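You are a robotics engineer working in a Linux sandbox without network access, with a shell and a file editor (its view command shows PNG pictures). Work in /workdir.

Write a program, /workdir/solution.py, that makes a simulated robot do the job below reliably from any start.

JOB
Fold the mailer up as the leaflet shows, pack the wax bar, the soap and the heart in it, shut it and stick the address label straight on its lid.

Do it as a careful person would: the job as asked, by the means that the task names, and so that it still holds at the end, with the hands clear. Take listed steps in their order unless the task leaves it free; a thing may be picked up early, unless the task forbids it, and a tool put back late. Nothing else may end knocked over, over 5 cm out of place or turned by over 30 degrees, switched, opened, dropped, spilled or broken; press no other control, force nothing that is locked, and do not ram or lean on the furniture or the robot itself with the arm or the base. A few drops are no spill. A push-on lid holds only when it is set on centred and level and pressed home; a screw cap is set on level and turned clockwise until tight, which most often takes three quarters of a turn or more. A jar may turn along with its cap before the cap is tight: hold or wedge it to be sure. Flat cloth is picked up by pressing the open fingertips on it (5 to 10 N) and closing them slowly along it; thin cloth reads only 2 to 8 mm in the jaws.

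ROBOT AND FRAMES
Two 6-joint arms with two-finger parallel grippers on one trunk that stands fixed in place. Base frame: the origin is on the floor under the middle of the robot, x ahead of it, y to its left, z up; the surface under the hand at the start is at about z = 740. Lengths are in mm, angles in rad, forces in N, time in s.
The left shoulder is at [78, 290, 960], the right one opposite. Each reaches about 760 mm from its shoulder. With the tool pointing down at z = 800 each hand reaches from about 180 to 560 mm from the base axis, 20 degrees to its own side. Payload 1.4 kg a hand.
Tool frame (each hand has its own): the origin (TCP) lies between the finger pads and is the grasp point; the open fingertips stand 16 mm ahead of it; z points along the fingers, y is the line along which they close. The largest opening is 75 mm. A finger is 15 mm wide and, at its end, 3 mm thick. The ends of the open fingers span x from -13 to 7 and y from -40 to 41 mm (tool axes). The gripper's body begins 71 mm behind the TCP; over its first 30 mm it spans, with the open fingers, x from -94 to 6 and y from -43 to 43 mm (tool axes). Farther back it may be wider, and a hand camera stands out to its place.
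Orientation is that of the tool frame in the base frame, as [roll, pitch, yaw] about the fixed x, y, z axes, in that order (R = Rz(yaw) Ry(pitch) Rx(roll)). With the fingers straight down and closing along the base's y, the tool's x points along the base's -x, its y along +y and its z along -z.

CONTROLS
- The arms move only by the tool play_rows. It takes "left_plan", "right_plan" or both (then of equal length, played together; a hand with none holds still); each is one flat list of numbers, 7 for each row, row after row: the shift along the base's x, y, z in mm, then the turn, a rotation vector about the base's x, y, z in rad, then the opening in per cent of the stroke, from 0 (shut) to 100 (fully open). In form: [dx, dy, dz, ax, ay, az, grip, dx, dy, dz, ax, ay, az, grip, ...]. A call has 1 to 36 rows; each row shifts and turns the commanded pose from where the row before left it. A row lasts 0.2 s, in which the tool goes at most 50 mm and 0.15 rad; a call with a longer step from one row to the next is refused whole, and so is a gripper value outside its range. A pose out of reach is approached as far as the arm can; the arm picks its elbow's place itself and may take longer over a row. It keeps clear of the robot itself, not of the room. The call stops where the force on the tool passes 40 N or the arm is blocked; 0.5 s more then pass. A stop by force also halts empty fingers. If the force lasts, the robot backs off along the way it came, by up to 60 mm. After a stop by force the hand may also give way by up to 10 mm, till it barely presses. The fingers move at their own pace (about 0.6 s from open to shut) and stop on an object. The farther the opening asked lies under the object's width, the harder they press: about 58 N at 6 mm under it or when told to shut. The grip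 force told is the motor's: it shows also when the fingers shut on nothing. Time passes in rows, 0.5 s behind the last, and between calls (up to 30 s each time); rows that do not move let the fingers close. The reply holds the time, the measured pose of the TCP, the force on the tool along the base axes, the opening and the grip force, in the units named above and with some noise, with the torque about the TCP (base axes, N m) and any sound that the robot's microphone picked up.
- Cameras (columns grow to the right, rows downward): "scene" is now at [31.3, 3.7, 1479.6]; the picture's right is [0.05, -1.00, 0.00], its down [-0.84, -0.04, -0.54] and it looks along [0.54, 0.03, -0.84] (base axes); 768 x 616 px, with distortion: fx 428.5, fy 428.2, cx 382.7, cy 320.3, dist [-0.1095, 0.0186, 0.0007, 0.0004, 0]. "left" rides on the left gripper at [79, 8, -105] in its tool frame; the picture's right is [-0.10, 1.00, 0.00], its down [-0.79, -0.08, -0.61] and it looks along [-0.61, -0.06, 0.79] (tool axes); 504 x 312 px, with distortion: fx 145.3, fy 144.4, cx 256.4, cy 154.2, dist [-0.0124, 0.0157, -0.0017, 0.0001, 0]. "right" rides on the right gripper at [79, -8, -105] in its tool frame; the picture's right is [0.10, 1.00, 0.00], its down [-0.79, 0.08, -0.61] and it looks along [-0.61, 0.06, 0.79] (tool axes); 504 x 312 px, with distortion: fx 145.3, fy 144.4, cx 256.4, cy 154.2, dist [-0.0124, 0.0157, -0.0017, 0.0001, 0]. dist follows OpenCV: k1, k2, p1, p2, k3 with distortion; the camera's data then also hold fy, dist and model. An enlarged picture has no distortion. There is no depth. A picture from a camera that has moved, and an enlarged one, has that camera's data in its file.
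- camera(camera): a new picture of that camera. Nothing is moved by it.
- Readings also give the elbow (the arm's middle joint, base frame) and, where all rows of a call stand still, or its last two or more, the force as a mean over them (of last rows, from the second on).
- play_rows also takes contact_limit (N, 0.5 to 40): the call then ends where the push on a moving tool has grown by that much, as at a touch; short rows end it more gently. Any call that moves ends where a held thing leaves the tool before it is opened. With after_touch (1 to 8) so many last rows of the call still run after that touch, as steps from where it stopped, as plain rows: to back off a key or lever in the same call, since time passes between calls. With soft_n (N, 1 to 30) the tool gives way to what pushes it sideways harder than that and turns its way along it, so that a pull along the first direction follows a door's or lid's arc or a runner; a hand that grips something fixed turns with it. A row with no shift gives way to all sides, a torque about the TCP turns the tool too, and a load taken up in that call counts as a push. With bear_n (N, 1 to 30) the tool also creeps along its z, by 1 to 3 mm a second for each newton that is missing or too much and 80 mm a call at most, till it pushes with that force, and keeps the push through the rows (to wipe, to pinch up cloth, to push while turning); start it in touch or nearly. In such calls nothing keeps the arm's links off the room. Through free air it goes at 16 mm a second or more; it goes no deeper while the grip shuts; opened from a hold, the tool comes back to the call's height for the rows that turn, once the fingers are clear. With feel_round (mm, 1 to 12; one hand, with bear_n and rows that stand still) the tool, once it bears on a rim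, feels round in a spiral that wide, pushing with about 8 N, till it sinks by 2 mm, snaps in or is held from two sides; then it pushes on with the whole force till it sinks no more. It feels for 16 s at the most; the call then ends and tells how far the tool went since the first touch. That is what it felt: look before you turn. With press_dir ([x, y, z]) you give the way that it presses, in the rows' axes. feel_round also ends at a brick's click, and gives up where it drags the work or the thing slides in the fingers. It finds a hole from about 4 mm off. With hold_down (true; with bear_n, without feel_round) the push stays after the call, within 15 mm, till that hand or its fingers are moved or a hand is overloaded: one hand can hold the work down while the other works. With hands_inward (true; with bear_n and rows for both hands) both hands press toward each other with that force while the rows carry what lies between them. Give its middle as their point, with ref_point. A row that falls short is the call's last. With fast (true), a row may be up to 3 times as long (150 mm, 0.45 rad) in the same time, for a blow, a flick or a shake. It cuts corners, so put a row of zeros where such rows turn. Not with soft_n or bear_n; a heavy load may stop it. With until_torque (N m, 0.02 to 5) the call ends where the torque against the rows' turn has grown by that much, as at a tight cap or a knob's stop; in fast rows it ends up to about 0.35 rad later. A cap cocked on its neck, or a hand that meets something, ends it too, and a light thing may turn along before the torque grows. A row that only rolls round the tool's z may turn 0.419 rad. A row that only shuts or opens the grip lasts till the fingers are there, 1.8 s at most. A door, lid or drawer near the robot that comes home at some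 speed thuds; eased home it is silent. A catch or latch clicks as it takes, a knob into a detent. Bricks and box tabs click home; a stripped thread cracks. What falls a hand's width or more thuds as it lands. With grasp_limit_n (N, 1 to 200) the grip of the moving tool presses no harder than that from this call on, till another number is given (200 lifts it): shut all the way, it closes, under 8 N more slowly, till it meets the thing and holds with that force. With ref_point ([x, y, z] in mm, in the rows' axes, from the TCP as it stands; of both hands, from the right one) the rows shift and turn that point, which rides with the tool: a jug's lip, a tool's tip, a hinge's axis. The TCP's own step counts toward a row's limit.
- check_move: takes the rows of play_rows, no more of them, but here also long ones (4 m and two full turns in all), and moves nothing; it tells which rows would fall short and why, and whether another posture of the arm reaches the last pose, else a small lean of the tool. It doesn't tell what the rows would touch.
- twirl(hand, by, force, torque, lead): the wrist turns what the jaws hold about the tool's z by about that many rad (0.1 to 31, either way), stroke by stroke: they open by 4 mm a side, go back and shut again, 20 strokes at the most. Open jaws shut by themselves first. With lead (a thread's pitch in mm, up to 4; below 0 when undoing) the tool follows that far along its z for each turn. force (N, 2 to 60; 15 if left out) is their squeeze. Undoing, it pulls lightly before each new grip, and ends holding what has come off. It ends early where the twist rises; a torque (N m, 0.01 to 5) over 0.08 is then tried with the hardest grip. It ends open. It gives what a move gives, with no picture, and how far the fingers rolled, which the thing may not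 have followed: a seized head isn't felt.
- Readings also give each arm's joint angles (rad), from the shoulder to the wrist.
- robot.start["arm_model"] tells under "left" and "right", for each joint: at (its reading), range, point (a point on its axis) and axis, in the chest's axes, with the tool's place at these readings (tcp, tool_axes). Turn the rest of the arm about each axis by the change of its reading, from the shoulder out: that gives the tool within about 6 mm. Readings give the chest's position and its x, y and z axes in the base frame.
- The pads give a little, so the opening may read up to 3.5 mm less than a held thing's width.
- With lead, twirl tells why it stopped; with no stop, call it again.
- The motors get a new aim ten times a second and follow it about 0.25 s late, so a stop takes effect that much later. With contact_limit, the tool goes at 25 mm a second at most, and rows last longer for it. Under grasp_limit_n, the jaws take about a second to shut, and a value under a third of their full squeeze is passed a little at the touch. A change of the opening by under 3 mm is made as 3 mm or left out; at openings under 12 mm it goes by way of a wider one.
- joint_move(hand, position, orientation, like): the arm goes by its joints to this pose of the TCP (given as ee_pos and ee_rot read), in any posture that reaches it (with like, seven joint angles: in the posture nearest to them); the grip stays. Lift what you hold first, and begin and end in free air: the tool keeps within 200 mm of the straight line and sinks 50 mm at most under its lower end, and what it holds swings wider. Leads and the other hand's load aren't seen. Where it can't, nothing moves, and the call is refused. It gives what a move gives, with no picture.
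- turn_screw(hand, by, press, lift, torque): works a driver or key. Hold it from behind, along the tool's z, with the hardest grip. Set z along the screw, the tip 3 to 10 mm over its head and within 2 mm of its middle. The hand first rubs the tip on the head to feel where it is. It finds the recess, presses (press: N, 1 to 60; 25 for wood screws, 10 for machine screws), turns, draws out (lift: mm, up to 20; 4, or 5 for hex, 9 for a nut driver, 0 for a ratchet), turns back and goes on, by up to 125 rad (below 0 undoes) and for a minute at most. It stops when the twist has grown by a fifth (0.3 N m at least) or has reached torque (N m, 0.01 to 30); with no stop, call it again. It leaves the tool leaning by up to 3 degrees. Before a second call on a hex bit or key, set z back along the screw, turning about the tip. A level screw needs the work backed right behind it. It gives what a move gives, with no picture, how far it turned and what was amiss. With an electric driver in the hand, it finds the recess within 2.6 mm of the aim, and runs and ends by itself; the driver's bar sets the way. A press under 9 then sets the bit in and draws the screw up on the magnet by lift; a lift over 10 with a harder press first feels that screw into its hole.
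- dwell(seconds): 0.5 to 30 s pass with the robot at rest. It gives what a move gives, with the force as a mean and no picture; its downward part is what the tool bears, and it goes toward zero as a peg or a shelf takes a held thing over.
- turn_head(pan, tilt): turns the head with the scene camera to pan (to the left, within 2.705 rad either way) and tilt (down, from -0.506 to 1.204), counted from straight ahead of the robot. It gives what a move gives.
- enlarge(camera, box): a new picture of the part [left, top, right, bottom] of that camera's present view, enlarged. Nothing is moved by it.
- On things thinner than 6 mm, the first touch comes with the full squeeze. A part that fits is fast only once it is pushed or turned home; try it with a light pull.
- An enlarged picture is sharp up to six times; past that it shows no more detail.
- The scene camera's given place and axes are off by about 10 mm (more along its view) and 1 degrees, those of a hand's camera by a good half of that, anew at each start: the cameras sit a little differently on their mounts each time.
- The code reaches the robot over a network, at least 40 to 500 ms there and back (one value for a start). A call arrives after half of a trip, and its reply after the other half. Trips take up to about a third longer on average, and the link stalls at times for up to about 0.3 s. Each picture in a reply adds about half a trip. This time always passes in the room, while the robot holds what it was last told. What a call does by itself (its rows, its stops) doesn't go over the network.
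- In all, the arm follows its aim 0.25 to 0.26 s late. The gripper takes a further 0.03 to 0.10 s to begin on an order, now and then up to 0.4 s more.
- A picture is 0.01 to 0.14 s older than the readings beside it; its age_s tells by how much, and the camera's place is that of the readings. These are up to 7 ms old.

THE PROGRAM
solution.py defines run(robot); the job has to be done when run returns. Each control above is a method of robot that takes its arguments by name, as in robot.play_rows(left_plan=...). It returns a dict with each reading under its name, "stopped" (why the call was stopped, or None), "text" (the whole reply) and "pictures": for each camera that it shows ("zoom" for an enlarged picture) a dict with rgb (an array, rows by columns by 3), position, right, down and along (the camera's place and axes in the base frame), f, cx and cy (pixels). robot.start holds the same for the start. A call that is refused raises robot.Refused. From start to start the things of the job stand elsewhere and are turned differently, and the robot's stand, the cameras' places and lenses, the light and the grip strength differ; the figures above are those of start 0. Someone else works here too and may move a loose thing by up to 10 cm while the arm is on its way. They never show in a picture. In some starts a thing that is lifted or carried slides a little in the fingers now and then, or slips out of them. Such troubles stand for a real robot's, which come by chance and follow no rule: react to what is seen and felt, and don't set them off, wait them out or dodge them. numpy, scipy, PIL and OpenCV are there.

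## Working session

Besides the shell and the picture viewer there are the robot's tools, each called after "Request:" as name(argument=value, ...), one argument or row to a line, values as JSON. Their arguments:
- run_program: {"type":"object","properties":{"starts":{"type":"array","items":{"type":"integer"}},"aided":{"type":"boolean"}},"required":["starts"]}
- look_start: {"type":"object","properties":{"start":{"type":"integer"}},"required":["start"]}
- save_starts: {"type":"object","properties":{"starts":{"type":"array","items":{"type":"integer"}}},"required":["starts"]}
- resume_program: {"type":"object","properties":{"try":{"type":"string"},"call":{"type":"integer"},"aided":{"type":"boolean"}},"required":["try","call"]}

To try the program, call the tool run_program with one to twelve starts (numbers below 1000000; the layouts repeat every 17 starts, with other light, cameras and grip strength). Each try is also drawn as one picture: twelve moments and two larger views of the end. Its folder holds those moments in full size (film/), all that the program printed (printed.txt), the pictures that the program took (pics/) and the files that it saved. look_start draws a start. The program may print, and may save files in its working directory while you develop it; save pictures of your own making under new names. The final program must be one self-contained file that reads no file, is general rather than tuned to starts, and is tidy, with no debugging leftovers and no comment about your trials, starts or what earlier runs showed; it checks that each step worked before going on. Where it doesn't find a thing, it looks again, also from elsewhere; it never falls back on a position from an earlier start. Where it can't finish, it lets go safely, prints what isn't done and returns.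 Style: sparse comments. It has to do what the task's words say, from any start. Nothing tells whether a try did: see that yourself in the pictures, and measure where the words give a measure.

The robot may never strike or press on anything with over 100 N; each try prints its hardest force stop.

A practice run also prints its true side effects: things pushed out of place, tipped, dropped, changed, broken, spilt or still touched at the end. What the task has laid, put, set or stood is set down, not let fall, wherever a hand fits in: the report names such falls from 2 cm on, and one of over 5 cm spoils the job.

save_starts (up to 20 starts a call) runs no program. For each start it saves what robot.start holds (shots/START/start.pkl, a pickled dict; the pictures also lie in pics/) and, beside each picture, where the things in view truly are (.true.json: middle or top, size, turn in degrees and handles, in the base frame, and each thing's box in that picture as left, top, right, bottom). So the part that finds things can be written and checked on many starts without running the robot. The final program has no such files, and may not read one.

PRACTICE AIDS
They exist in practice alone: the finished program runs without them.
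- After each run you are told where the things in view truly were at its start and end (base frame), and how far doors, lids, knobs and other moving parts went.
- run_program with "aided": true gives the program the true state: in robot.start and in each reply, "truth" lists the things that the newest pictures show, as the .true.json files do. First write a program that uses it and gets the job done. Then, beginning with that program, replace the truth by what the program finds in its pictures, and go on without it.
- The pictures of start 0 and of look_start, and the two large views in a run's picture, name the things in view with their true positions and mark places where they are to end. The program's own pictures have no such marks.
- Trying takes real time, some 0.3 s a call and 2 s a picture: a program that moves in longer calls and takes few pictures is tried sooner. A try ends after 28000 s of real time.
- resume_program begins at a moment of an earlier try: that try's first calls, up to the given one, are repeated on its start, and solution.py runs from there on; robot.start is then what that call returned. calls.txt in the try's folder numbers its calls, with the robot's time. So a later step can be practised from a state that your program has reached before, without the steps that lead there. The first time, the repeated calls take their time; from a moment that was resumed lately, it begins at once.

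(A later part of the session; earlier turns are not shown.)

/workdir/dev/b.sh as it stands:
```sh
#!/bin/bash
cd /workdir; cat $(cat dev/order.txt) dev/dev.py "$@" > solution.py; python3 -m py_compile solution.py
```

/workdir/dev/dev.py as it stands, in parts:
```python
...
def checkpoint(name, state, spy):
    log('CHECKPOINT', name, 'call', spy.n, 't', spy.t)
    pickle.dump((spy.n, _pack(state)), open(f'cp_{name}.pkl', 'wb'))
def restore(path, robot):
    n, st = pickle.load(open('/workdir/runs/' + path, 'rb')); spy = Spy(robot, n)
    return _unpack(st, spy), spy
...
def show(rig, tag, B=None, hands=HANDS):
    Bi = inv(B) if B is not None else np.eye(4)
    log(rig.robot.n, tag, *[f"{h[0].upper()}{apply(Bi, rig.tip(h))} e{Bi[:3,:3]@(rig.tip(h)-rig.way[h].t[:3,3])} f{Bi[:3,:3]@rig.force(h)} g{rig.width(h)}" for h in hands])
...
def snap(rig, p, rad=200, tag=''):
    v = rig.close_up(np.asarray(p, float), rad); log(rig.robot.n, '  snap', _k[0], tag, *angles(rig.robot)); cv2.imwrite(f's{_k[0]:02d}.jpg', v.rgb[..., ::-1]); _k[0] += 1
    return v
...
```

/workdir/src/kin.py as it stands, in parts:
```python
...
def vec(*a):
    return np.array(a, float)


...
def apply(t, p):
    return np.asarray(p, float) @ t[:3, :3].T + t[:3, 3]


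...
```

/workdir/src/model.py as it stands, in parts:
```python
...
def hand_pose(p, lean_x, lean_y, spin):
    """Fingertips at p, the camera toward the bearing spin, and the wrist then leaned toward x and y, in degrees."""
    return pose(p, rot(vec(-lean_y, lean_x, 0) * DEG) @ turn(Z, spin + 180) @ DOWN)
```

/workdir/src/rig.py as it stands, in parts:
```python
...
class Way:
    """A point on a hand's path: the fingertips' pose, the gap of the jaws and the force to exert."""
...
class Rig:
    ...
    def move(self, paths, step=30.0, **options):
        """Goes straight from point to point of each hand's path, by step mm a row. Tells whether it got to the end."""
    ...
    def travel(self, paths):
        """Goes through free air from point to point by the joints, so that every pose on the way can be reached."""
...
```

```bash
cd /workdir; cat src/vis0.py src/blank.py src/model.py src/track.py
```

```text
TABLE = 740.0
CARD = 2.7


class View:
    """A picture with its camera's lens and pose."""

    def __init__(self, pic):
        self.rgb = np.ascontiguousarray(pic["rgb"])
        self.h, self.w = self.rgb.shape[:2]
        self.f = vec(pic["f"], pic.get("fy", pic["f"]))
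        self.c = vec(pic["cx"], pic["cy"])
        self.dist = np.asarray(pic.get("dist", np.zeros(5)), float)
        axes = np.array([pic["right"], pic["down"], pic["along"]], float).T
        self.given = pose(pic["position"], Rotation.from_matrix(axes).as_matrix())
        self.pose = self.given
        r, g, b = np.moveaxis(self.rgb.astype(np.float32), -1, 0)
        self.tint = (g + b) / 2 - r
        self.hue = self.tint / (r + g + b + 30)
        self.teal = (self.tint > 0.17 * (g + r) + 4) & (g > 0.8 * b)
        self.wood = (r - b > 0.17 * (r + b) + 6) & (g > 0.6 * r) & (r > 45)

    def project(self, points, at=None):
        v = apply(inv(self.pose if at is None else at), points)
        n = v[..., :2] / np.maximum(v[..., 2:], 1.0)
        x, y = n[..., 0], n[..., 1]
        k1, k2, p1, p2, _ = self.dist
        r2 = np.minimum(x * x + y * y, 6.0)
        k = 1 + k1 * r2 + k2 * r2 * r2
        bent = np.stack([x * k + 2 * p1 * x * y + p2 * (r2 + 2 * x * x), y * k + p1 * (r2 + 2 * y * y) + 2 * p2 * x * y], -1)
        return np.where(v[..., 2:] > 5, bent * self.f + self.c, -1e4)

    def rays(self, uv):
        k = vec((self.f[0], 0, self.c[0]), (0, self.f[1], self.c[1]), (0, 0, 1))
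        n = cv2.undistortPoints(np.asarray(uv, float).reshape(-1, 1, 2), k, self.dist)[:, 0]
        return np.column_stack([n, np.ones(len(n))]) @ self.pose[:3, :3].T

    def on_level(self, uv, z):
        d = self.rays(uv)
        return self.pose[:3, 3] + d * ((z - self.pose[2, 3]) / d[:, 2:])

    def sample(self, image, uv, outside=0.0):
        uv = np.asarray(uv, np.float32)
        flat = uv.reshape(-1, 2)
        n = len(flat)
        flat = np.concatenate([flat, np.zeros((-n % 512, 2), np.float32)]).reshape(-1, 512, 2)
        out = cv2.remap(np.asarray(image, np.float32), flat, None, cv2.INTER_LINEAR, borderValue=(outside,) * 4)
        return out.reshape(-1, *image.shape[2:])[:n].reshape(*uv.shape[:-1], *image.shape[2:])

    def inside(self, uv, margin=2):
        return ((uv >= margin) & (uv <= vec(self.w, self.h) - 1 - margin)).all(-1)


def level(x, y, yaw, z=TABLE):
    return pose((x, y, z), turn(Z, yaw))


def yaw_of(t):
    return math.degrees(math.atan2(t[1, 0], t[0, 0]))


def along_polygon(poly, spacing, margin=2.0, closed=True):
    """Points along a polygon's sides with each side's direction."""
    points, tangents = [], []
    for a, b in zip(poly, np.roll(poly, -1, 0) if closed else poly[1:]):
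        length = np.linalg.norm(b - a)
        if length > 2 * margin + 1:
            n = max(1, int((length - 2 * margin) / spacing))
            for s in margin + (np.arange(n) + 0.5) * (length - 2 * margin) / n:
                points.append(a + (b - a) * s / length)
                tangents.append((b - a) / length)
    return np.array(points), np.array(tangents)


def flat_outline(half):
    return np.concatenate([half, half[::-1] * (-1, 1)])


def find_flat_blank(views, outline):
    """Coarse pose of the flat blank from its colour, with the share of it that fits."""
    cell = 4.0
    xs, ys = np.meshgrid(np.arange(-120, 1100, cell), np.arange(-800, 800, cell), indexing="ij")
    grid = np.stack([xs, ys, 0 * xs + TABLE + CARD], -1)
    vote = np.zeros(xs.shape, np.float32)
    for v in views:
        vote += v.sample(v.teal.astype(np.float32) - v.wood, v.project(grid))
    vote = np.clip(vote, -1, 1)
    best, k = (-1e9,), 80
    for yaw in range(0, 360, 3):
        shape = np.zeros((2 * k + 1, 2 * k + 1), np.uint8)
        p = outline @ turn(Z, yaw)[:2, :2].T / cell + k
        cv2.fillPoly(shape, [np.int32(p[:, ::-1] * 16)], 1, shift=4)
        score = cv2.matchTemplate(vote, shape.astype(np.float32), cv2.TM_CCORR) / shape.sum()
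        i, j = np.unravel_index(score.argmax(), score.shape)
        best = max(best, (score[i, j], xs[i + k, 0], ys[0, j + k], yaw))
    return level(*best[1:]), best[0]


def find_edges(view, points, outward, reach):
    """Where the card's colour ends near each point, looking outward: pixels, normals and which were found."""
    uv = view.project(points)
    side = view.project(points + np.cross(Z, outward)) - uv
    normal = side[:, ::-1] * (1, -1) / (np.linalg.norm(side, axis=1, keepdims=True) + 1e-9)
    normal *= np.sign(((view.project(points + outward) - uv) * normal).sum(1, keepdims=True))
    s = np.arange(-reach - 3, reach + 3.01, 0.5)
    line = uv[:, None] + s[None, :, None] * normal[:, None]
    tint = ndimage.gaussian_filter1d(view.sample(view.tint, line), 1.2, axis=1)
    teal, wood = view.sample(view.teal, line), view.sample(view.wood, line)
    drop = tint[:, :-2] - tint[:, 2:]
    k = 6 + (drop[:, 5:-5] * (1 - 0.3 * np.abs(s[6:-6]) / reach)).argmax(1)
    i = np.arange(len(k))
    a, b, c = drop[i, k - 2], drop[i, k - 1], drop[i, k]
    offset = s[k] + 0.5 * np.clip(0.5 * (a - c) / np.minimum(a - 2 * b + c, -1e-6), -1, 1)
    beyond = np.minimum(k[:, None] + np.arange(3, 12), len(s) - 1)
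    ok = (teal[i, k - 5] > 0.5) & (wood[i[:, None], beyond].max(1) > 0.5) & (b > 4)
    ok &= view.inside(line[i, k - 6]) & view.inside(line[i, k + 6])
    return uv + offset[:, None] * normal, normal, ok


def outline_points(outline, spacing=5.0):
    p, t = along_polygon(outline, spacing)
    return np.column_stack([p, np.full(len(p), CARD)]), np.column_stack([t[:, 1], -t[:, 0], np.zeros(len(p))])


def locate_camera(view, blank, outline, reaches=(25, 18, 12, 8, 5, 3, 2)):
    """Moves the view's pose until the flat blank's outline fits; gives the edges that were used."""
    points, outward = outline_points(outline)
    points, outward = apply(blank, points), outward @ blank[:3, :3].T
    start, x = view.pose, np.zeros(6)
    scale = vec(1, 1, 1, 0.01, 0.01, 0.01)
    for reach in reaches:
        uv, normal, ok = find_edges(view, points, outward, reach)
        if ok.sum() < 20:
            view.pose = start
            return None

        def error(x):
            e = ((view.project(points[ok], start @ nudge(x * scale)) - uv[ok]) * normal[ok]).sum(1)
            return np.concatenate([e, x * reach * 0.01])

        fit = optimize.least_squares(error, x, loss="cauchy", f_scale=reach / 5, max_nfev=15)
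        x = fit.x
        view.pose = start @ nudge(x * scale)
    good = np.flatnonzero(ok)[np.abs(fit.fun[:-6]) < 1.0]
    return good, uv[good], normal[good], float(np.median(np.abs(fit.fun[:-6])))


def locate_flat(view, blank, outline, reaches=(20, 12, 6, 3, 3)):
    points, outward = outline_points(outline)
    for reach in reaches:
        uv, normal, ok = find_edges(view, apply(blank, points), outward @ blank[:3, :3].T, reach)
        if ok.sum() < 20:
            return None

        def error(x):
            return ((view.project(apply(blank @ level(*x, 0), points[ok])) - uv[ok]) * normal[ok]).sum(1)

        blank = blank @ level(*optimize.least_squares(error, np.zeros(3), loss="cauchy", f_scale=reach / 5, max_nfev=15).x, 0)
    return blank


# Half of the flat mailer in its own frame: x to its right, y toward the lid, origin in the middle of the floor.
HALF = vec((10, -121.3), (95, -121.3), (95, -119.5), (124, -117.5), (149.5, -104), (149.5, -66), (146.5, -63),
           (96, -63), (96, -59), (105, -60.1), (161.3, -60.1), (161.3, -56), (229, -53), (229, 53), (161.3, 56),
           (161.3, 60.1), (105, 60.1), (96, 59), (96, 63), (146.5, 63), (149.5, 66), (149.5, 104), (124, 117.5),
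           (95, 119.5), (95, 122), (88, 124), (97, 126.6), (106.5, 131), (115, 138), (123, 146), (132.2, 158.6),
           (141, 173.8), (141, 211), (87.5, 230), (87.5, 237), (82.5, 237), (82.2, 272), (80.2, 281), (75, 288),
           (68, 292), (59, 293.5))
OUTLINE = flat_outline(HALF)


class Panel:
    """A stiff piece of the mailer, with its crease, in the flat blank's coordinates."""

    def __init__(self, parent, hinge, out, corners):
        self.parent = parent
        c = vec(*corners)
        self.corners = c if cv2.contourArea(np.float32(c), True) > 0 else c[::-1]
        # The crease's frame: x runs out along the flat panel, y along the crease, z up.
        self.crease = pose((*hinge, CARD / 2), frame(Z, np.cross(Z, (*out, 0))))
        side = np.roll(self.corners, -1, 0) - self.corners
        self.normals = side[:, ::-1] * (1, -1) / np.linalg.norm(side, axis=1, keepdims=True)
        self.offsets = (self.normals * self.corners).sum(1)
        lo, hi = self.corners.min(0), self.corners.max(0)
        grid = np.mgrid[lo[0] + 3:hi[0]:8, lo[1] + 3:hi[1]:8].reshape(2, -1).T
        dots = np.concatenate([self.corners, along_polygon(self.corners, 5, 0)[0], grid[self.beyond(grid) < 0]])
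        self.dots = np.column_stack([dots, np.full(len(dots), CARD / 2)])
        self.rim, along = along_polygon(self.corners, 4.0, 1.5)
        self.rim_along = np.column_stack([along, np.zeros(len(along))])
        self.face = grid[self.beyond(grid) < -4][::3]

    def beyond(self, p):
        return (p[..., :2] @ self.normals.T - self.offsets).max(-1)


def make_panels():
    def both(half):
        return flat_outline(vec(*half))

    panels = {"floor": Panel(None, (0, 0), (1, 0), both([(98.25, -59), (98.25, 59)])),
              "front": Panel("floor", (0, -59), (0, -1), both([(94.8, -121.3), (94.8, -59)])),
              "back": Panel("floor", (0, 59), (0, 1), both([(94.8, 59), (94.8, 122)])),
              "lid": Panel("back", (0, 122), (0, 1), both([(87.05, 122), (87.05, 236.9)])),
              "tuck": Panel("lid", (0, 236.9), (0, 1), both([(82.5, 236.9), (82.2, 272), (80.2, 281), (75, 288), (68, 292), (59, 293.5)]))}
    ear = vec((94.8, 63), (146.5, 63), (149.5, 66), (149.5, 104), (124, 117.5), (94.8, 119.5))
    wing = vec((87.05, 124), (97, 126.6), (106.5, 131), (115, 138), (123, 146), (132.2, 158.6), (141, 173.8), (141, 211), (87.05, 230))
    for hand in HANDS:
        s = -SIDE[hand]
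        for name, parent, x, y, corners in (
                ("front ear", "front", 94.8, -91, ear * (1, -1)), ("back ear", "back", 94.8, 91, ear), ("wing", "lid", 87.05, 192, wing),
                ("outer", "floor", 98.25, 0, [(98.25, -60.1), (161.3, -60.1), (161.3, 60.1), (98.25, 60.1)]),
                ("top", hand + " outer", 161.3, 0, [(161.3, -56), (168.1, -55.7), (168.1, 55.7), (161.3, 56)]),
                ("inner", hand + " top", 168.1, 0, [(168.1, -55.7), (229, -53), (229, 53), (168.1, 55.7)])):
            panels[hand + " " + name] = Panel(parent, (s * x, y), (s, 0), vec(*corners) * (s, 1))
    return panels


PANELS = make_panels()


class Mailer:
    """Where the mailer lies and how far each crease is folded, in degrees."""

    def __init__(self, place, angles=None):
        self.place = place
        self.angle = dict.fromkeys(PANELS, 0.0) | (angles or {})

    def bent(self, angles):
        return Mailer(self.place, self.angle | angles)

    def poses(self):
        out = {None: self.place}
        for name, p in PANELS.items():
            out[name] = out[p.parent] @ p.crease @ pose((0, 0, 0), turn(Y, -self.angle[name])) @ inv(p.crease)
        return out

    def crease(self, name):
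        return self.poses()[PANELS[name].parent] @ PANELS[name].crease

    def dots(self, names=PANELS):
        poses = self.poses()
        return np.concatenate([apply(poses[n], PANELS[n].dots) for n in names])


def hull(points):
    return spatial.ConvexHull(points).equations


def brick(xs, ys, zs):
    return vec(*[(x, y, z) for x in xs for y in ys for z in zs])


FINGER_CUTS = [brick((6, x), (0, y), (z,)) for x, y, z in ((-5, 2, 0), (-31, 5.5, -25), (-64, 15, -50), (-94, 24, -60), (-94, 24, -72))]
FINGER = [np.concatenate(pair) for pair in zip(FINGER_CUTS, FINGER_CUTS[1:])]
BODY = [brick((-94, 6), (-45, 45), (-72, -97)), brick((61, 97), (-26, 26), (-102, -140)), brick((0, 70), (-14, 14), (-105, -135))]
FINGER_HULLS, BODY_HULLS = [hull(p) for p in FINGER], [hull(p) for p in BODY]


def to_segment(points, a, b):
    s = np.clip((points - a) @ (b - a) / ((b - a) @ (b - a)), 0, 1)
    return np.linalg.norm(points - a - s[:, None] * (b - a), axis=1)


class Shape:
    """The room that one arm takes up with its fingertips at t."""

    def __init__(self, arm, t, gap=0.0):
        q, self.room = arm.joints(t)
        self.t, self.gap = t, gap
        p = apply(t @ inv(chain(arm.hand, q)[0] @ TIP), chain(arm.hand, q)[1])
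        self.links = [(apply(t, (-44, 0, -110)), p[4], 33), (p[4], p[3], 43), (p[3], p[2], 45), (p[2], p[1], 50)]

    def distance(self, points, fingers=True):
        """How far each point is from the arm."""
        v = apply(inv(self.t), points)
        d = [(v @ h[:, :3].T + h[:, 3]).max(1) for h in BODY_HULLS]
        if fingers:
            v[:, 1] = np.abs(v[:, 1]) - self.gap / 2
            d += [(v @ h[:, :3].T + h[:, 3]).max(1) for h in FINGER_HULLS]
        return np.min(d + [to_segment(points, a, b) - r for a, b, r in self.links], 0)

    def parts(self):
        fingers = [(p + (0, self.gap / 2, 0)) * (1, s, 1) for p in FINGER for s in (1, -1)]
        return [(apply(self.t, p), 0) for p in fingers + BODY] + [(vec(a, b), r) for a, b, r in self.links]

    def balls(self):
        finger = np.concatenate(FINGER_CUTS) + (0, self.gap / 2, 0)
        corners = apply(self.t, np.concatenate([finger, finger * (1, -1, 1), brick((-94, -44, 6), (-45, 0, 45), (-72, -97)), BODY[1]]))
        balls = [(*(a + (b - a) * s), r) for a, b, r in self.links for s in np.linspace(0, 1, 5)]
        return np.concatenate([np.column_stack([corners, np.zeros(len(corners))]), balls])

    def apart(self, other):
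        return min((a.distance(b[:, :3]) - b[:, 3]).min() for a, b in ((self, other.balls()), (other, self.balls())))

    def off_table(self):
        b = np.delete(self.balls(), np.r_[0:8, 20:28], 0)
        return (b[:, 2] - b[:, 3]).min() - TABLE

    def off_trunk(self):
        b = self.balls()[:-7]
        return (np.linalg.norm(np.maximum(np.abs(b[:, :3] - (0, 0, 880)) - (150, 420, 25), 0), axis=1) - b[:, 3]).min()


def hand_pose(p, lean_x, lean_y, spin):
    """Fingertips at p, the camera toward the bearing spin, and the wrist then leaned toward x and y, in degrees."""
    return pose(p, rot(vec(-lean_y, lean_x, 0) * DEG) @ turn(Z, spin + 180) @ DOWN)


SIDES = max(len(p.corners) for p in PANELS.values())
NORMALS = vec(*[np.resize(p.normals, (SIDES, 2)) for p in PANELS.values()])
OFFSETS = vec(*[np.resize(p.offsets, SIDES) for p in PANELS.values()])


def family(name):
    return [name] + [n for child, p in PANELS.items() if p.parent == name for n in family(child)]


def face_seen(poses, eye, rays):
    """For each ray, the number of the panel whose coloured face it meets first; -1 for a cut edge or none."""
    back = vec(*[inv(poses[n]) for n in PANELS])
    o, d = back[:, :3, :3] @ eye + back[:, :3, 3], rays @ back[:, :3, :3].transpose(0, 2, 1)
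    depths = []
    for z in (CARD * (o[:, 2] > CARD / 2), CARD * (o[:, 2] <= CARD / 2)):
        s = (z - o[:, 2])[:, None] / (d[..., 2] + 1e-12)
        p = o[:, None, :2] + s[..., None] * d[..., :2]
        inside = ((p @ NORMALS.transpose(0, 2, 1)) < OFFSETS[:, None] + 0.01).all(-1) & (s > 0)
        depths.append(np.where(inside, s, np.inf))
    depths = np.concatenate(depths + [np.full((1, len(rays)), 1e9)])
    first = depths.argmin(0)
    return np.where(first < len(PANELS), first, -1)


class Edges:
    """The places in a view where the given panels' colour should end, as the model has it."""

    def __init__(self, view, mailer, names, hidden):
        poses, eye, order = mailer.poses(), view.pose[:3, 3], list(PANELS)
        local, owner, uv, normal, faces, face_owner = [], [], [], [], [], []
        for n in names:
            p, t = PANELS[n], poses[n]
            z = CARD * (apply(inv(t), eye)[2] > CARD / 2)
            rim = np.column_stack([p.rim, np.full(len(p.rim), z)])
            a, b = view.project(apply(t, [rim, rim + p.rim_along]))
            local.append(rim)
            uv.append(a)
            normal.append((b - a)[:, ::-1] * ((-1, 1) if z else (1, -1)))
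            faces.append(apply(t, np.column_stack([p.face, np.full(len(p.face), z)])))
            owner += [order.index(n)] * len(rim)
            face_owner += [order.index(n)] * len(p.face)
        local, owner, uv, normal = np.concatenate(local), np.array(owner), np.concatenate(uv), np.concatenate(normal)
        normal /= np.linalg.norm(normal, axis=1, keepdims=True) + 1e-9
        faces = view.project(np.concatenate(faces))
        probes = np.concatenate([uv - 2 * normal, uv + 2 * normal, faces])
        seen = face_seen(poses, eye, view.rays(probes))
        free = view.inside(probes, 4) & (view.sample(hidden, probes) < 0.5)
        n = len(uv)
        ok = (seen[:n] == owner) & (seen[n:2 * n] < 0) & free[:n] & free[n:2 * n]
        self.view, self.local, self.owner, self.uv, self.normal = view, local[ok], owner[ok], uv[ok], normal[ok]
        self.faces = faces[(seen[2 * n:] == face_owner) & free[2 * n:]]

    def tealness(self, uv):
        return np.clip((self.view.sample(self.view.hue, uv) - 0.03) / 0.09, 0, 1) if len(uv) else np.zeros(0)

    def evidence(self):
        return np.max([self.tealness(self.uv + (k - 2) * self.normal) * (1 - self.tealness(self.uv + (k + 2) * self.normal))
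                       for k in (-2, 0, 2)], 0)

    def score(self):
        return (self.evidence() - 0.35).sum() - (1 - self.tealness(self.faces)).sum()

    def snap(self, reach):
        """Moves each place to the nearest end of the colour; tells which were found."""
        if not len(self.uv):
            return np.zeros(0, bool)
        s = np.arange(-reach - 3, reach + 3.01, 0.5)
        line = self.uv[:, None] + s[None, :, None] * self.normal[:, None]
        tint, teal = ndimage.gaussian_filter1d(self.view.sample(self.view.tint, line), 1.2, axis=1), self.tealness(line)
        drop = (tint[:, 5:-7] - tint[:, 7:-5]) * teal[:, 2:-10] * (1 - teal[:, 10:-2])
        k = (drop * (1 - 0.5 * np.abs(s[6:-6]) / reach)).argmax(1)
        i = np.arange(len(k))
        self.uv = self.uv + s[k + 6, None] * self.normal
        return (teal[i, k + 2] > 0.6) & (teal[i, k + 10] < 0.5) & (drop[i, k] > 2)

    def miss(self, poses):
        t = vec(*[poses[n] for n in PANELS])[self.owner]
        points = (t[:, :3, :3] @ self.local[..., None])[..., 0] + t[:, :3, 3]
        return ((self.view.project(points) - self.uv) * self.normal).sum(1)


def arm_mask(view, shapes):
    mask = np.zeros((view.h, view.w), np.uint8)
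    for shape in shapes:
        for part, radius in shape.parts():
            depth = apply(inv(view.pose), part)[:, 2].min()
            if depth > 20:
                outline = cv2.convexHull(np.int32(np.clip(view.project(part), -20000, 20000)))
                cv2.fillConvexPoly(mask, outline, 1)
                cv2.polylines(mask, [outline], True, 1, int(min(2 * (radius + 3) * view.f[0] / depth, 900)) + 1)
    return mask.astype(np.float32)


def scan_crease(view, hidden, mailer, names, angles, step=2.0):
    """The best fitting angle, the same for each of the named creases."""
    def score(a):
        return Edges(view, mailer.bent(dict.fromkeys(names, a)), family(names[0]), hidden).score()

    best = max(np.arange(angles[0], angles[1] + step, step), key=score)
    return mailer.bent(dict.fromkeys(names, float(best)))


def fit_mailer(views, mailer, free, reaches=(8, 5, 3, 2), stay=1.0):
    """Fits the mailer's place and the named creases to the views; gives it with the share of its edges that fit."""
    start, x = mailer, np.zeros(3 + len(free))

    def model(x):
        return Mailer(start.place @ level(*x[:3], 0), start.angle | {n: start.angle[n] + a for n, a in zip(free, x[3:])})

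    for reach in reaches:
        edges = [Edges(v, model(x), PANELS, hidden) for v, hidden in views]
        found = np.concatenate([e.snap(reach) for e in edges])

        def error(x):
            poses = model(x).poses()
            return np.concatenate([e.miss(poses) for e in edges]) * found

        r = error(x)
        jac = np.column_stack([(error(x + 0.05 * d) - r) / 0.05 for d in np.eye(len(x))])
        prior, dx = np.diag(np.concatenate([np.full(3, 0.02 * stay), np.full(len(free), 0.05)])), 0 * x
        for _ in range(8):
            w = 1 / (1 + ((r + jac @ dx) / (0.3 * reach)) ** 2)
            dx = -np.linalg.solve(jac.T @ (jac * w[:, None]) + prior, jac.T @ (r * w) + prior @ x)
        x = x + dx
    good = found & (np.abs(r + jac @ dx) < 1.5)
    owner = np.concatenate([e.owner for e in edges])
    return model(x), {n: (good[owner == i].sum(), (owner == i).sum()) for i, n in enumerate(PANELS)}
```

```bash
cd /workdir; cat src/calib.py src/slide.py dev/dev.py dev/e9.py dev/e5.py dev/plan.py dev/p1.py dev/lib.py dev/mont.py
```

```text
def fingertip_ray(view):
    """Direction to the end of the shut fingers in an enlarged picture of their own camera."""
    grey = view.rgb.astype(np.float32)
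    dark = (np.abs(view.tint) < 0.12 * grey.mean(2) + 5) & (grey.max(2) < 110) & ~view.wood
    labels, _ = ndimage.label(ndimage.binary_opening(dark, np.ones((7, 7))))
    rows = np.bincount(labels[-3][labels[-3] > 0], minlength=2)
    ys, xs = np.nonzero(labels == rows.argmax())
    if not rows.any() or ys.min() < 5:
        return None
    top = ys < ys.min() + 25
    if not 15 < np.ptp(xs[top]) < 60:
        return None
    return (vec(xs[top].mean(), ys.min()) - view.c) / view.f


def survey_poses(hand, middle):
    s, out = SIDE[hand], []
    for dx, dy, z, lean_x, lean_y, spin in ((-20, 40, 190, 0, 25, 0), (-90, 110, 130, 40, 0, 30), (-110, 40, 120, 10, 10, -70),
                                            (40, 110, 120, 30, 15, -110), (90, 0, 120, -20, 35, -40), (-20, -90, 120, 15, 20, 10),
                                            (-100, -30, 110, 0, 0, 50), (0, 90, 110, 25, 30, 60), (10, 20, 100, 0, 25, -10)):
        r = turn(X, -lean_x * s) @ turn(Y, -lean_y) @ turn(Z, spin * s) @ DOWN
        out.append(pose(middle + vec(dx, dy * s, z), r))
    return out


def calibrate_arm(rig, hand, blank):
    arm = rig.arm[hand]
    middle = apply(blank, (0, 50, 0))
    middle[:2] = np.clip(middle[:2], (390, -60), (470, 60))
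    for t in survey_poses(hand, middle):
        if arm.joints(t)[1] < 0.03:
            continue
        rig.travel({hand: Way(t, 0)})
        view, q = rig.hand_view(hand), rig.joints(hand)
        if not arm.shots:
            view.pose = blank @ inv(find_flat_blank([view], OUTLINE)[0]) @ view.pose
        found = locate_camera(view, blank, OUTLINE, (25, 18, 12, 8, 5, 3, 2)[2 * (len(arm.shots) > 2):])
        if found is None or len(found[0]) < 70 or found[3] > 0.22:
            continue
        arm.shots.append((q, arm.load(q), view.pose, len(found[0])))
        if arm.tip_ray is None:
            arm.tip_ray = fingertip_ray(rig.hand_view(hand, [216, 120, 300, 172]))
        errors = arm.fit()
        rig.way[hand] = Way(arm.tip(rig.aim[hand]), 0)
    rig.travel({hand: [shifted(rig.way[hand].t, (0, 0, 80)), PARK[hand]]})
    return errors


def finger_pose(hand, p):
    """A hand that points down at p, leaning toward its own shoulder as far as its reach asks for."""
    out = vec(p[0] - 60, p[1] - 300 * SIDE[hand], 0)
    lean = np.clip((np.linalg.norm(out) - 380) / 4.5, 0, 40) * DEG
    z = unit(unit(out) * math.tan(lean) - Z - SIDE[hand] * 0.2 * Y)
    return pose(p, frame(z, unit(Y + 0.3 * SIDE[hand] * X)))


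def find_table_edge(view):
    """How far ahead the table begins, where the work is done."""
    xs, ys = np.meshgrid(np.arange(100, 640, 2.0), np.arange(-400, 501, 10.0))
    uv = view.project(np.stack([xs, ys, 0 * xs + TABLE], -1))
    rgb, wood = view.sample(view.rgb, uv), view.sample(view.wood, uv) > 0.5
    r, g, _ = np.median(rgb[wood & (xs > 340)], 0)
    top = wood & (rgb[..., 1] > 0.68 * g) & (rgb[..., 1] > (g / r - 0.07) * rgb[..., 0])
    step = ndimage.correlate1d(top.astype(float), np.repeat([-1.0, 1.0], 10), axis=1)

    def fit(line):
        columns = np.round((line[0] + line[1] * ys[:, 0] - 100) / 2).astype(int)
        return step[np.arange(len(ys)), columns.clip(0)].sum()

    x, slope = max(((x, k) for x in range(130, 380, 3) for k in np.arange(-0.2, 0.21, 0.02)), key=fit)
    return x + 120 * abs(slope)


def between(a, b, s, pivot=(0, 48, 0)):
    """Part of the way from place a to place b, turning about the blank's middle."""
    return blend(a @ pose(pivot), b @ pose(pivot), s) @ inv(pose(pivot))


FOLLOW = 0.7


def off_card(points):
    return np.min([p.beyond(points) for p in PANELS.values()], 0)


def choose_fingers(rig, mailer, goal, edge):
    """Two points on the flat blank by which the hands can take it to the goal, though they slip on it."""
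    grid = np.mgrid[-210:211:15, -105:286:15].reshape(2, -1).T
    grid = np.column_stack([grid, np.full(len(grid), CARD)])
    shares = np.linspace(0, 1, 5)
    tracks = np.stack([apply(between(mailer.place, goal, s / FOLLOW), grid) for s in shares], 1)
    slips = np.stack([apply(inv(between(mailer.place, goal, s)), tracks[:, k]) for k, s in enumerate(shares)], 1)
    on_card = np.max([off_card(slips + d) for d in 10 * vec(X, Y, -X, -Y)], (0, 2)) < 2
    usable = {}
    for h in HANDS:
        reach = np.linalg.norm(tracks[..., :2] - (60, 300 * SIDE[h]), axis=-1)
        ok = (tracks[..., 0] > max(edge + 25, 270)) & (reach > 250) & (reach < 560) & (tracks[..., 1] > -215)
        usable[h] = np.flatnonzero(ok.all(1) & on_card), np.maximum(reach.max(1) - 430, 0)
    (i, far_i), (j, far_j) = usable[L], usable[R]
    across = (tracks[i][:, None, :, 1] - tracks[j][:, :, 1]).min(-1)
    span = np.linalg.norm(grid[i][:, None] - grid[j], axis=-1)
    off = np.linalg.norm((grid[i][:, None] + grid[j]) / 2 - (0, 48, CARD), axis=-1)
    cost = np.abs(span - 320) + 0.5 * off + 0.7 * (far_i[i][:, None] + far_j[j]) + np.maximum(160 - across, 0)
    cost[(across < 100) | (span < 220)] = np.inf
    for k in np.argsort(cost, None)[:12]:
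        a, b = np.unravel_index(k, cost.shape)
        if np.isfinite(cost[a, b]):
            shapes = [[Shape(rig.arm[h], finger_pose(h, p)) for p in tracks[n]] for h, n in ((L, i[a]), (R, j[b]))]
            if all(min(l.room, r.room) > 0.08 and l.apart(r) > 20 and min(l.off_trunk(), r.off_trunk()) > 10 for l, r in zip(*shapes)):
                return {L: grid[i[a]], R: grid[j[b]]}
    return None


def stroke(rig, mailer, goal, points, press=4.0):
    """Presses on two points of the blank and slides it toward the goal."""
    def ways(s, up=0.0, down=0.0, drag=0.0):
        out = {}
        for h, p in points.items():
            here, ahead = (apply(between(mailer.place, goal, k / FOLLOW), p) for k in (s, s + 0.01))
            out[h] = Way(finger_pose(h, here + up * Z), 0, -down * Z + drag * unit(ahead - here + 1e-6))
        return out

    def paths(steps):
        return {h: [w[h] for w in steps] for h in HANDS}

    rig.travel(paths([ways(0, 90), ways(0, 30)]))
    rig.move(paths([ways(0, 8), ways(0), ways(0, down=press)] + [ways(s, 0, press, 0.5 * press) for s in np.linspace(0, 1, 7)]), 16)
    show(rig,'stroke')
    let_up(rig, HANDS, 90)


def let_up(rig, hands, height):
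    """Takes the push off where the hands have got to, and lifts them."""
    for h in hands:
        rig.way[h] = Way(rig.at(h), rig.way[h].gap, rig.force(h))
    rig.move({h: [rig.at(h), shifted(rig.at(h), 10 * Z), shifted(rig.at(h), height * Z)] for h in hands})


def slide_flat(rig, mailer, goal, edge):
    """Slides the flat blank clear of the things round it, turns it there and brings it to the goal."""
    middle = vec(edge + 205, 20, TABLE)
    for _ in range(16):
        turning = abs(wrap(yaw_of(goal) - yaw_of(mailer.place)))
        if turning < 4 and np.linalg.norm(goal[:3, 3] - mailer.place[:3, 3]) < 12:
            return mailer
        aim = goal
        if turning > 25:
            centred = np.linalg.norm(apply(mailer.place, (0, 48, 0)) - middle) < 35
            aim = pose(middle, (goal if centred else mailer.place)[:3, :3]) @ pose((0, -48, 0))
        for share in 0.8 ** np.arange(10):
            there = between(mailer.place, aim, share)
            points = choose_fingers(rig, mailer, there, edge)
            if points:
                break
        else:
            raise GiveUp("the blank lies where the hands can't slide it")
        log('plan',brief(mailer),'->',brief(Mailer(there)),points[L][:2],points[R][:2])
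        stroke(rig, mailer, there, points)
        mailer = see_flat(rig)
    raise GiveUp("the blank doesn't follow the hands")


def shapes_now(rig):
    return [Shape(rig.arm[h], rig.at(h), rig.width(h)) for h in HANDS]


def see_flat(rig):
    place, share = find_flat_blank([rig.scene_view()], OUTLINE)
    view = rig.close_up(apply(place, (0, 50, 0)), 330)
    return fit_mailer([(view, arm_mask(view, shapes_now(rig)))], Mailer(place), [], (20, 12, 6, 3, 2))[0]

import os, sys, pickle, traceback
np.set_printoptions(precision=1, suppress=True, linewidth=200)
LOG = open('log.txt', 'w')
def log(*a):
    print(*[round(float(v), 2) if isinstance(v, (float, np.floating)) else v for v in a], file=LOG, flush=True)

class Spy:
    def __init__(s, robot, n=0):
        s._r = robot; s.n = n; s.truth = robot.start.get('truth'); s.start = robot.start; s.Refused = robot.Refused; s.t = 0
    def __getattr__(s, k):
        f = getattr(s._r, k)
        def g(**kw):
            s.n += 1
            r = f(**kw)
            if r.get('truth'): s.truth = r['truth']
            s.t = r.get('time_s', s.t)
            if r.get('stopped'): log('   STOP', s.n, r['stopped'][:150])
            if k == 'play_rows':
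                for l in r['text'].split('\n'):
                    if not l.startswith(('time_s', 'left_', 'right_', 'chest', 'head pan', 'left joints', 'right joints', 'stopped', 'stops so far')): log('   TEXT', s.n, l[:170])
            return r
        return g

def _pack(o):
    if isinstance(o, Spy): return ('@robot',)
    if type(o) is globals().get(type(o).__name__) and type(o).__module__ == __name__ and hasattr(o, '__dict__'):
        return ('@obj', type(o).__name__, {k: _pack(v) for k, v in o.__dict__.items()})
    if isinstance(o, dict): return {k: _pack(v) for k, v in o.items() if k not in ('pictures',)}
    if isinstance(o, list): return [_pack(v) for v in o]
    return o
def _unpack(o, robot):
    if isinstance(o, tuple) and len(o) and isinstance(o[0], str) and o[0] == '@robot': return robot
    if isinstance(o, tuple) and len(o) and isinstance(o[0], str) and o[0] == '@obj':
        x = object.__new__(globals()[o[1]]); x.__dict__.update({k: _unpack(v, robot) for k, v in o[2].items()}); return x
    if isinstance(o, dict): return {k: _unpack(v, robot) for k, v in o.items()}
    if isinstance(o, list): return [_unpack(v, robot) for v in o]
    return o
def checkpoint(name, state, spy):
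    log('CHECKPOINT', name, 'call', spy.n, 't', spy.t)
    pickle.dump((spy.n, _pack(state)), open(f'cp_{name}.pkl', 'wb'))
def restore(path, robot):
    n, st = pickle.load(open('/workdir/runs/' + path, 'rb')); spy = Spy(robot, n)
    return _unpack(st, spy), spy
def angles(spy):
    return {t['name'].replace('mailer ', '').replace('left', 'L').replace('right', 'R').replace(' wall', ''): round(t['now']) for t in spy.truth or [] if 'now' in t and abs(t['now']) > .6}, [(t['centre'], t['yaw'], t['tilt']) for t in spy.truth or [] if t['name'] == 'mailer']
def show(rig, tag, B=None, hands=HANDS):
    Bi = inv(B) if B is not None else np.eye(4)
    log(rig.robot.n, tag, *[f"{h[0].upper()}{apply(Bi, rig.tip(h))} e{Bi[:3,:3]@(rig.tip(h)-rig.way[h].t[:3,3])} f{Bi[:3,:3]@rig.force(h)} g{rig.width(h)}" for h in hands])
def brief(m):
    return f"[{m.place[0,3]:.1f} {m.place[1,3]:.1f} {yaw_of(m.place):.1f}] "+' '.join(f"{k.replace('left ','L').replace('right ','R').replace(' ear','E')}={v:.1f}" for k,v in m.angle.items() if abs(v)>0.05)
_k = [0]
def snap(rig, p, rad=200, tag=''):
    v = rig.close_up(np.asarray(p, float), rad); log(rig.robot.n, '  snap', _k[0], tag, *angles(rig.robot)); cv2.imwrite(f's{_k[0]:02d}.jpg', v.rgb[..., ::-1]); _k[0] += 1
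    return v
def hsnap(rig, h, box=None):
    v = rig.hand_view(h, box); log(rig.robot.n, '  hsnap', _k[0], *angles(rig.robot)); cv2.imwrite(f's{_k[0]:02d}.jpg', v.rgb[..., ::-1]); _k[0] += 1
    return v
def overlay(view, m, hidden=None):
    im = view.rgb.copy()
    e = Edges(view, m, PANELS, np.zeros((view.h, view.w), np.float32) if hidden is None else hidden)
    if hidden is not None: im[hidden > .5] //= 2
    for p, ev in zip(e.uv, e.evidence()): cv2.circle(im, tuple(np.int32(p * 8)), 12, (255, 255, 0) if ev > .5 else (255, 0, 255), -1, cv2.LINE_AA, 3)
    return im
def run(robot):
    robot=Spy(robot); rig=Rig(robot)
    rig.travel({h:Way(PARK[h],0) for h in HANDS})
    v=rig.look_at(vec(450,0,740)); edge=find_table_edge(v)
    blank,sc=find_flat_blank([v],OUTLINE)
    v=rig.close_up(apply(blank,(0,60,0)),340); r=locate_camera(v,blank,OUTLINE,(30,20,12,8,5,3,3))
    rig.scene_fix=inv(v.given)@v.pose; rig.scene.pose=v.pose; log(edge,sc,len(r[0]),r[3],brief(Mailer(blank)))
    for h in HANDS:
        e=calibrate_arm(rig,h,blank); log(h,e)
    m=slide_flat(rig,Mailer(blank),level(max(390,edge+140),-10,0),edge); log(brief(m))
    snap(rig,m.place[:3,3],330)
    checkpoint('A',[rig,m,edge],robot)
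def run(robot):
    (rig,B),robot=restore('006_start9/cp_cal.pkl',robot)
    hold=pose(apply(B,(70,0,0)),turn(Z,40)@turn(X,30)@DOWN)
    rig.travel(right=shifted(hold,(0,0,60))); rig.move(right=shifted(hold,(0,0,-50)))
    def P(x,z,el=87,y=0):
        r=frame(vec(math.cos(el*DEG),0,-math.sin(el*DEG)),X)
        r=max((r,r@turn(Z,180)),key=lambda r:-(B[:3,:3]@r)[0,0])
        return (B@pose(vec(x,y,z),r),0)
    def S(): return apply(inv(B),rig.at(L)[:3,3])[[0,2]]
    def A(th,r,el=87): return P(-98-r*math.cos(th*DEG),r*math.sin(th*DEG),el)
    rig.travel(left=P(-238,40)); rig.move(left=[P(-236,8),P(-235,-4)],step=10)
    rig.move(left=[P(-212,0),A(6,112),A(12,112,80)],step=4)
    for th,r,el in ((18,112,70),(25,112,60),(35,108,55),(50,100,55),(70,80,60),(90,60,70)):
        show(rig,th,B,[L]); snap(rig,apply(B,(-130,0,40)),140)
        rig.move(left=A(th,r,el),step=5,swing=0.06)
    show(rig,th,B,[L]); snap(rig,apply(B,(-130,0,40)),140)
    rig.move(left=[P(-200,60,70),P(-250,60,70),P(-250,160,70)],step=15); snap(rig,apply(B,(-130,0,40)),140)
    robot.dwell(seconds=30); snap(rig,apply(B,(-130,0,40)),140)
exec(open('/workdir/dev/lib.py').read())
ARM={h:Arm(h) for h in HANDS}
def margins(hand,place,angles,p,o,gap=0,other=None,sweep=(),near=14,skip=()):
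    t=place@hand_pose(p,*o); s=Shape(ARM[hand],t,gap)
    names=[n for n in PANELS if n not in skip]
    dots=np.concatenate([Mailer(place,a).dots(names) for a in (angles,*sweep)]) if not isinstance(angles,np.ndarray) else apply(place,angles)
    r=np.min([np.linalg.norm(dots-apply(t,(0,k*gap/2,0)),axis=1) for k in (1,-1)],0); k=(r>near)&(r<330)
    d=(s.distance(dots[k])-1.35-np.minimum(8,0.1*r[k]-1)).min()
    b=s.balls()[:-7]
    feeder=(np.maximum(b[:,1]+270,b[:,2]-820)-b[:,3]).min()
    leaflet=(690+0.2*(b[:,2]-740)-b[:,0]-b[:,3]).min()
    ap=s.apart(Shape(ARM[other[0]],place@other[1],other[2] if len(other)>2 else 0)) if other else 99
    return vec(s.room*100-15,d,s.off_table()-8,s.off_trunk()-20,feeder-8,ap-18,leaflet-10)
NAMES='room card table trunk feeder other leaflet'
def solve(hand,places,keys,other=None,fixed=(),w=0.03,opt=True,**kw):
    """keys: (angles,p,o[,gap])"""
    out=[];print(NAMES)
    for i,k in enumerate(keys):
        a,p,o=k[:3]; gap=k[3] if len(k)>3 else 0
        dots=np.concatenate([Mailer(np.eye(4),b).dots([n for n in PANELS if n not in kw.get('skip',())]) for b in (a,*kw.get('sweep',()))])
        def M(x): return np.min([margins(hand,pl,dots,p,x,gap,other,near=kw.get('near',14)) for pl in places],0)
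        x=vec(*o)
        if opt and i not in fixed:
            f=lambda x:(np.minimum(M(x),0)**2).sum()+w*w*((x-o)**2).sum()*10
            x=optimize.minimize(f,x,method='Nelder-Mead',options=dict(initial_simplex=np.vstack([x,x+np.eye(3)*10]),xatol=1,fatol=.05,maxfev=150)).x
        q=np.degrees(ARM[hand].joints(places[0]@hand_pose(p,*x))[0])
        print(np.round(p).astype(int),tuple(int(round(v)) for v in x),np.round(np.minimum(M(x),99)).astype(int),'q',np.round(q).astype(int)); out.append(x)
    return out
def polar(name,angles,r,a,y=0,off=0):
    c=Mailer(np.eye(4),angles).crease(name)
    return apply(c,(r*math.cos(a*DEG)+off*math.sin(a*DEG),y,r*math.sin(a*DEG)-off*math.cos(a*DEG)))
A=[level(385,-20,-4),level(385,0,4),level(435,-10,0)]
exec(open('/workdir/dev/plan.py').read())
sw=[{'back':a,'lid':12} for a in (90,110,128)]
o=solve(R,A,[({},vec(-25,-25,2.7),(0,-45,180))],sweep=sw)[0]
H=(R,hand_pose((-25,-25,2.7),*o))
def on(a,lid,r,x=-30):
    ang={'back':a,'lid':lid}; P=Mailer(np.eye(4),ang).poses()
    return ang,apply(P['back' if r<63 else 'lid' if r<178 else 'tuck'],(x,59+r,-2))
solve(L,A,[({},vec(-30,296,0),(0,3,180)),(*on(5,3,236),(-5,25,180)),(*on(11,7,236),(-20,50,180)),(*on(17,9,236),(-35,65,180)),(*on(22,11,190),(-35,70,180)),(*on(30,11,150),(-30,70,180)),(*on(45,11,115),(-25,65,180)),(*on(60,11,90),(-15,55,180)),(*on(80,8,68),(-10,45,180)),(*on(100,0,56),(0,30,180)),(*on(125,0,55),(0,10,180))],H)
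import sys,os,pickle,json,glob
os.chdir('/workdir')
_files=[l.strip() for l in open('dev/order.txt') if l.strip()]
exec(compile(''.join(open(f).read() for f in _files),'<src>','exec'),globals())
np.set_printoptions(precision=1, suppress=True, linewidth=200)
def load_pic(path):
    d=json.load(open(path.replace('.png','.json'))); d['rgb']=cv2.imread(path)[...,::-1]; return d
import sys
from PIL import Image
# usage: mont.py out cols width files...
out,cols,w=sys.argv[1],int(sys.argv[2]),int(sys.argv[3]); fs=sys.argv[4:]
from PIL import ImageDraw
ims=[]
for f in fs:
    im=Image.open(f).convert('RGB'); im=im.resize((w,int(im.height*w/im.width)),Image.LANCZOS)
    ImageDraw.Draw(im).text((3,3),f.split('/')[-1],fill=(255,255,0)); ims.append(im)
h=max(i.height for i in ims); rows=-(-len(ims)//cols)
W=Image.new('RGB',(w*cols,h*rows))
for j,im in enumerate(ims): W.paste(im,(w*(j%cols),h*(j//cols)))
W.save('/workdir/pics/'+out+'.png')
```

```bash
cd /workdir; ls pics runs runs/021_start4; cat runs/021_start4/log.txt | cut -c1-200
```

```text
pics:
a.png
m0.png
m12.png
m6.png
o0.png
o1.png

runs:
002_start9
003_start9
004_start14
005_start15
005_start9
006_start9
007_start9
008_start9
009_start9
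010_start9
011_start9
012_start9
013_start9
014_start9
015_start9
016_start9
017_start9
018_start0
018_start4
019_start14
020_start14
021_start4
021_start8

runs/021_start4:
calls.txt
cp_A.pkl
film
film.png
log.txt
pics
printed.txt
s00.jpg
solution.py
187.0 0.94 252 0.2 [388.0 -40.0 -15.0] 
left [0.7 1.2 0.9 0.6 2.  2.5 0.8 1.5 1. ]
right [1.4 1.  0.7 0.9 1.1 1.7 0.9 0.7 1.2]
plan [388.0 -40.0 -15.0]  -> [390.0 -10.0 0.0]  [-30. 210.] [  30. -105.]
46 stroke L[341.2 207.9 744.3] e[ 3.6 -1.3  1.6] f[-2.1  0.6 -5.1] g0.0 R[ 419.4 -103.8  744. ] e[-13.1  -6.7   1.3] f[ 2.8  3.6 -7. ] g0.0
[386.8 -6.0 -1.4] 
50   snap 0  {} [([385.0, -31.0, 742.0], -1.0, 0)]
CHECKPOINT A call 50 t 88.2
```

View /workdir/start0/pics/000_scene.png

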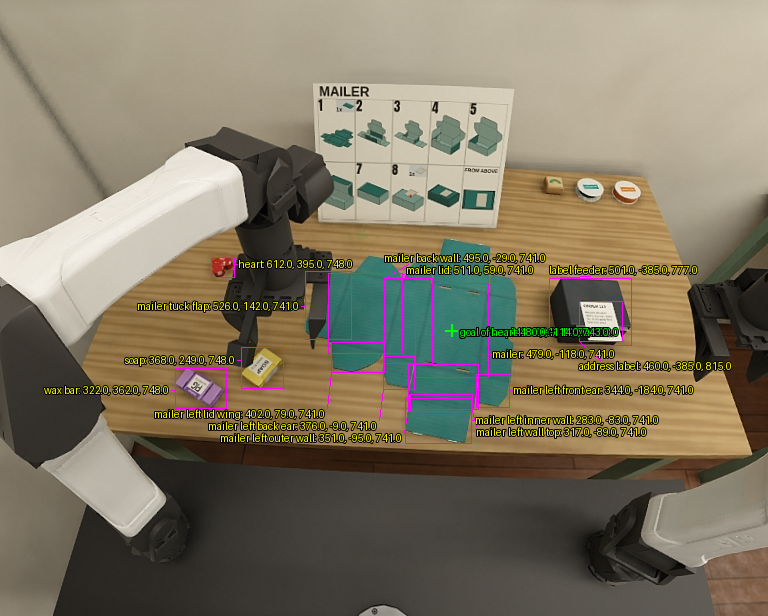

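```bash
cd /workdir; cat > dev/e11.py <<'EOF'
def run(robot):
    (rig,m,edge),robot=restore('021_start4/cp_A.pkl',robot)
    B=m.place
    def H(p,o,f=(0,0,0),gap=0): return Way(B@hand_pose(vec(*p),*o),gap,B[:3,:3]@vec(*f))
    ho=(-1,-48,179)
    rig.travel({R:[H((-25,-60,90),ho),H((-25,-25,25),ho)],L:[H((-30,300,90),(0,3,180)),H((-30,303,25),(0,3,180))]})
    rig.move({R:[H((-25,-25,2),ho),H((-25,-25,2),ho,(0,0,-15))],L:[H((-30,303,0),(0,3,180)),H((-30,303,0),(0,3,180),(0,0,-1.5))]},8)
    show(rig,'down',B); snap(rig,apply(B,(0,130,40)),220)
    def S(tag): show(rig,tag,B); snap(rig,apply(B,(0,130,40)),220)
    rig.move({L:[H((-30,293,0),(0,3,180),(0,0,-1)),H((-30,293,0),(0,3,180),(0,-3,0))]},4); S('push')
    for p,o,f in (((-30,292,28),(-5,25,180),(0,-3,0)),((-30,284,64),(-20,50,180),(0,-2,0)),((-30,274,93),(-35,65,180),(0,-1,0)),((-30,226,91),(-32,72,185),(0,0,0)),((-30,181,87),(-28,72,185),(0,0,0)),
                  ((-30,135,87),(-24,71,180),(0,0,0)),((-30,102,80),(-15,57,180),(0,0,0)),((-30,73,68),(-10,45,180),(0,0,0))):
        rig.move({L:H(p,o,f)},8); S(str(p))
    checkpoint('B1',[rig,m,edge],robot)
EOF
dev/b.sh dev/e11.py
```

```text
(no output)
```

Request:
resume_program(
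  try="runs/021_start4",
  call=50,
  aided=true,
)

```text
start 4: the program ran to its end; ended at 113 s after 21 calls; force stops 0; side effects: order box is still touched; picture: runs/022_start4/film.png
truly, at the start (base frame, mm): mailer middle [386.0, -65.0, 741.0], turned -15.0 degrees; wax bar middle [228.0, 450.0, 748.0], turned -87.0 degrees; mailer inside top [387.0, -61.0, 743.0], turned -15.0 degrees; soap middle [506.0, 306.0, 748.0], turned 0.0 degrees; heart middle [272.0, 283.0, 748.0], turned 176.0 degrees; address label middle [385.0, -379.0, 815.0], turned -63.0 degrees; mailer front wall middle [364.0, -153.0, 741.0], turned to 0.0 degrees (shut 90.0, open 0.0); mailer left lid wing middle [325.0, 137.0, 741.0], turned to 0.0 degrees (shut 90.0, open 0.0); mailer left front ear middle [247.0, -121.0, 741.0], turned to -0.0 degrees (shut 90.0, open 0.0); mailer left outer wall middle [261.0, -33.0, 741.0], turned to -0.0 degrees (shut 90.0, open 0.0); mailer tuck flap middle [453.0, 191.0, 741.0], turned to -0.0 degrees (shut 90.0, open 0.0); mailer left wall top middle [227.0, -24.0, 741.0], turned to 0.0 degrees (shut 90.0, open 0.0); mailer lid middle [431.0, 109.0, 741.0], turned to -0.0 degrees (shut 90.0, open 0.0); mailer back wall middle [409.0, 23.0, 741.0], turned to -0.0 degrees (shut 90.0, open 0.0); mailer left inner wall middle [194.0, -15.0, 741.0], turned to 0.0 degrees (shut 90.0, open 0.0); mailer left back ear middle [291.0, 52.0, 741.0], turned to 0.0 degrees (shut 90.0, open 0.0)
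truly, at the end (base frame, mm): mailer middle [385.0, -31.0, 741.0], turned -1.0 degrees; wax bar middle [228.0, 450.0, 748.0], turned -87.0 degrees; mailer inside top [385.0, -27.0, 743.0], turned -1.0 degrees; soap middle [506.0, 306.0, 748.0], turned 0.0 degrees; heart middle [272.0, 283.0, 748.0], turned 176.0 degrees; address label middle [385.0, -379.0, 815.0], turned -63.0 degrees; mailer front wall middle [383.0, -121.0, 742.0], turned to 0.0 degrees (shut 90.0, open 0.0); mailer back wall middle [386.0, 59.0, 742.0], turned to 0.0 degrees (shut 90.0, open 0.0); mailer left front ear middle [262.0, -118.0, 742.0], turned to 0.0 degrees (shut 90.0, open 0.0); mailer left outer wall middle [255.0, -29.0, 742.0], turned to 0.0 degrees (shut 90.0, open 0.0); mailer left back ear middle [265.0, 60.0, 742.0], turned to 0.0 degrees (shut 90.0, open 0.0); mailer lid middle [388.0, 148.0, 742.0], turned to -0.0 degrees (shut 90.0, open 0.0); mailer left lid wing middle [277.0, 151.0, 742.0], turned to 0.0 degrees (shut 90.0, open 0.0); mailer left wall top middle [220.0, -29.0, 742.0], turned to 0.0 degrees (shut 90.0, open 0.0); mailer right front ear middle [505.0, -122.0, 742.0], turned to 0.0 degrees (shut 90.0, open 0.0); mailer right outer wall middle [515.0, -33.0, 742.0], turned to 0.0 degrees (shut 90.0, open 0.0)
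truly, parts that move: mailer front wall turns from 90 (shut) to 0 (open) degrees: 0 at the start, 0 to 0 on the way, 0 at the end; mailer left lid wing turns from 90 (shut) to 0 (open) degrees: 0 at the start, 0 to 0 on the way, 0 at the end; mailer left front ear turns from 90 (shut) to 0 (open) degrees: -0 at the start, -0 to -0 on the way, 0 at the end; mailer left outer wall turns from 90 (shut) to 0 (open) degrees: -0 at the start, -0 to -0 on the way, 0 at the end; mailer tuck flap turns from 90 (shut) to 0 (open) degrees: -0 at the start, -0 to 0.8 on the way, 0.8 at the end; mailer left wall top turns from 90 (shut) to 0 (open) degrees: 0 at the start, 0 to 0 on the way, 0 at the end; mailer lid turns from 90 (shut) to 0 (open) degrees: -0 at the start, -0 to 3.5 on the way, -0 at the end; mailer back wall turns from 90 (shut) to 0 (open) degrees: -0 at the start, -0 to 3.7 on the way, 0 at the end
```

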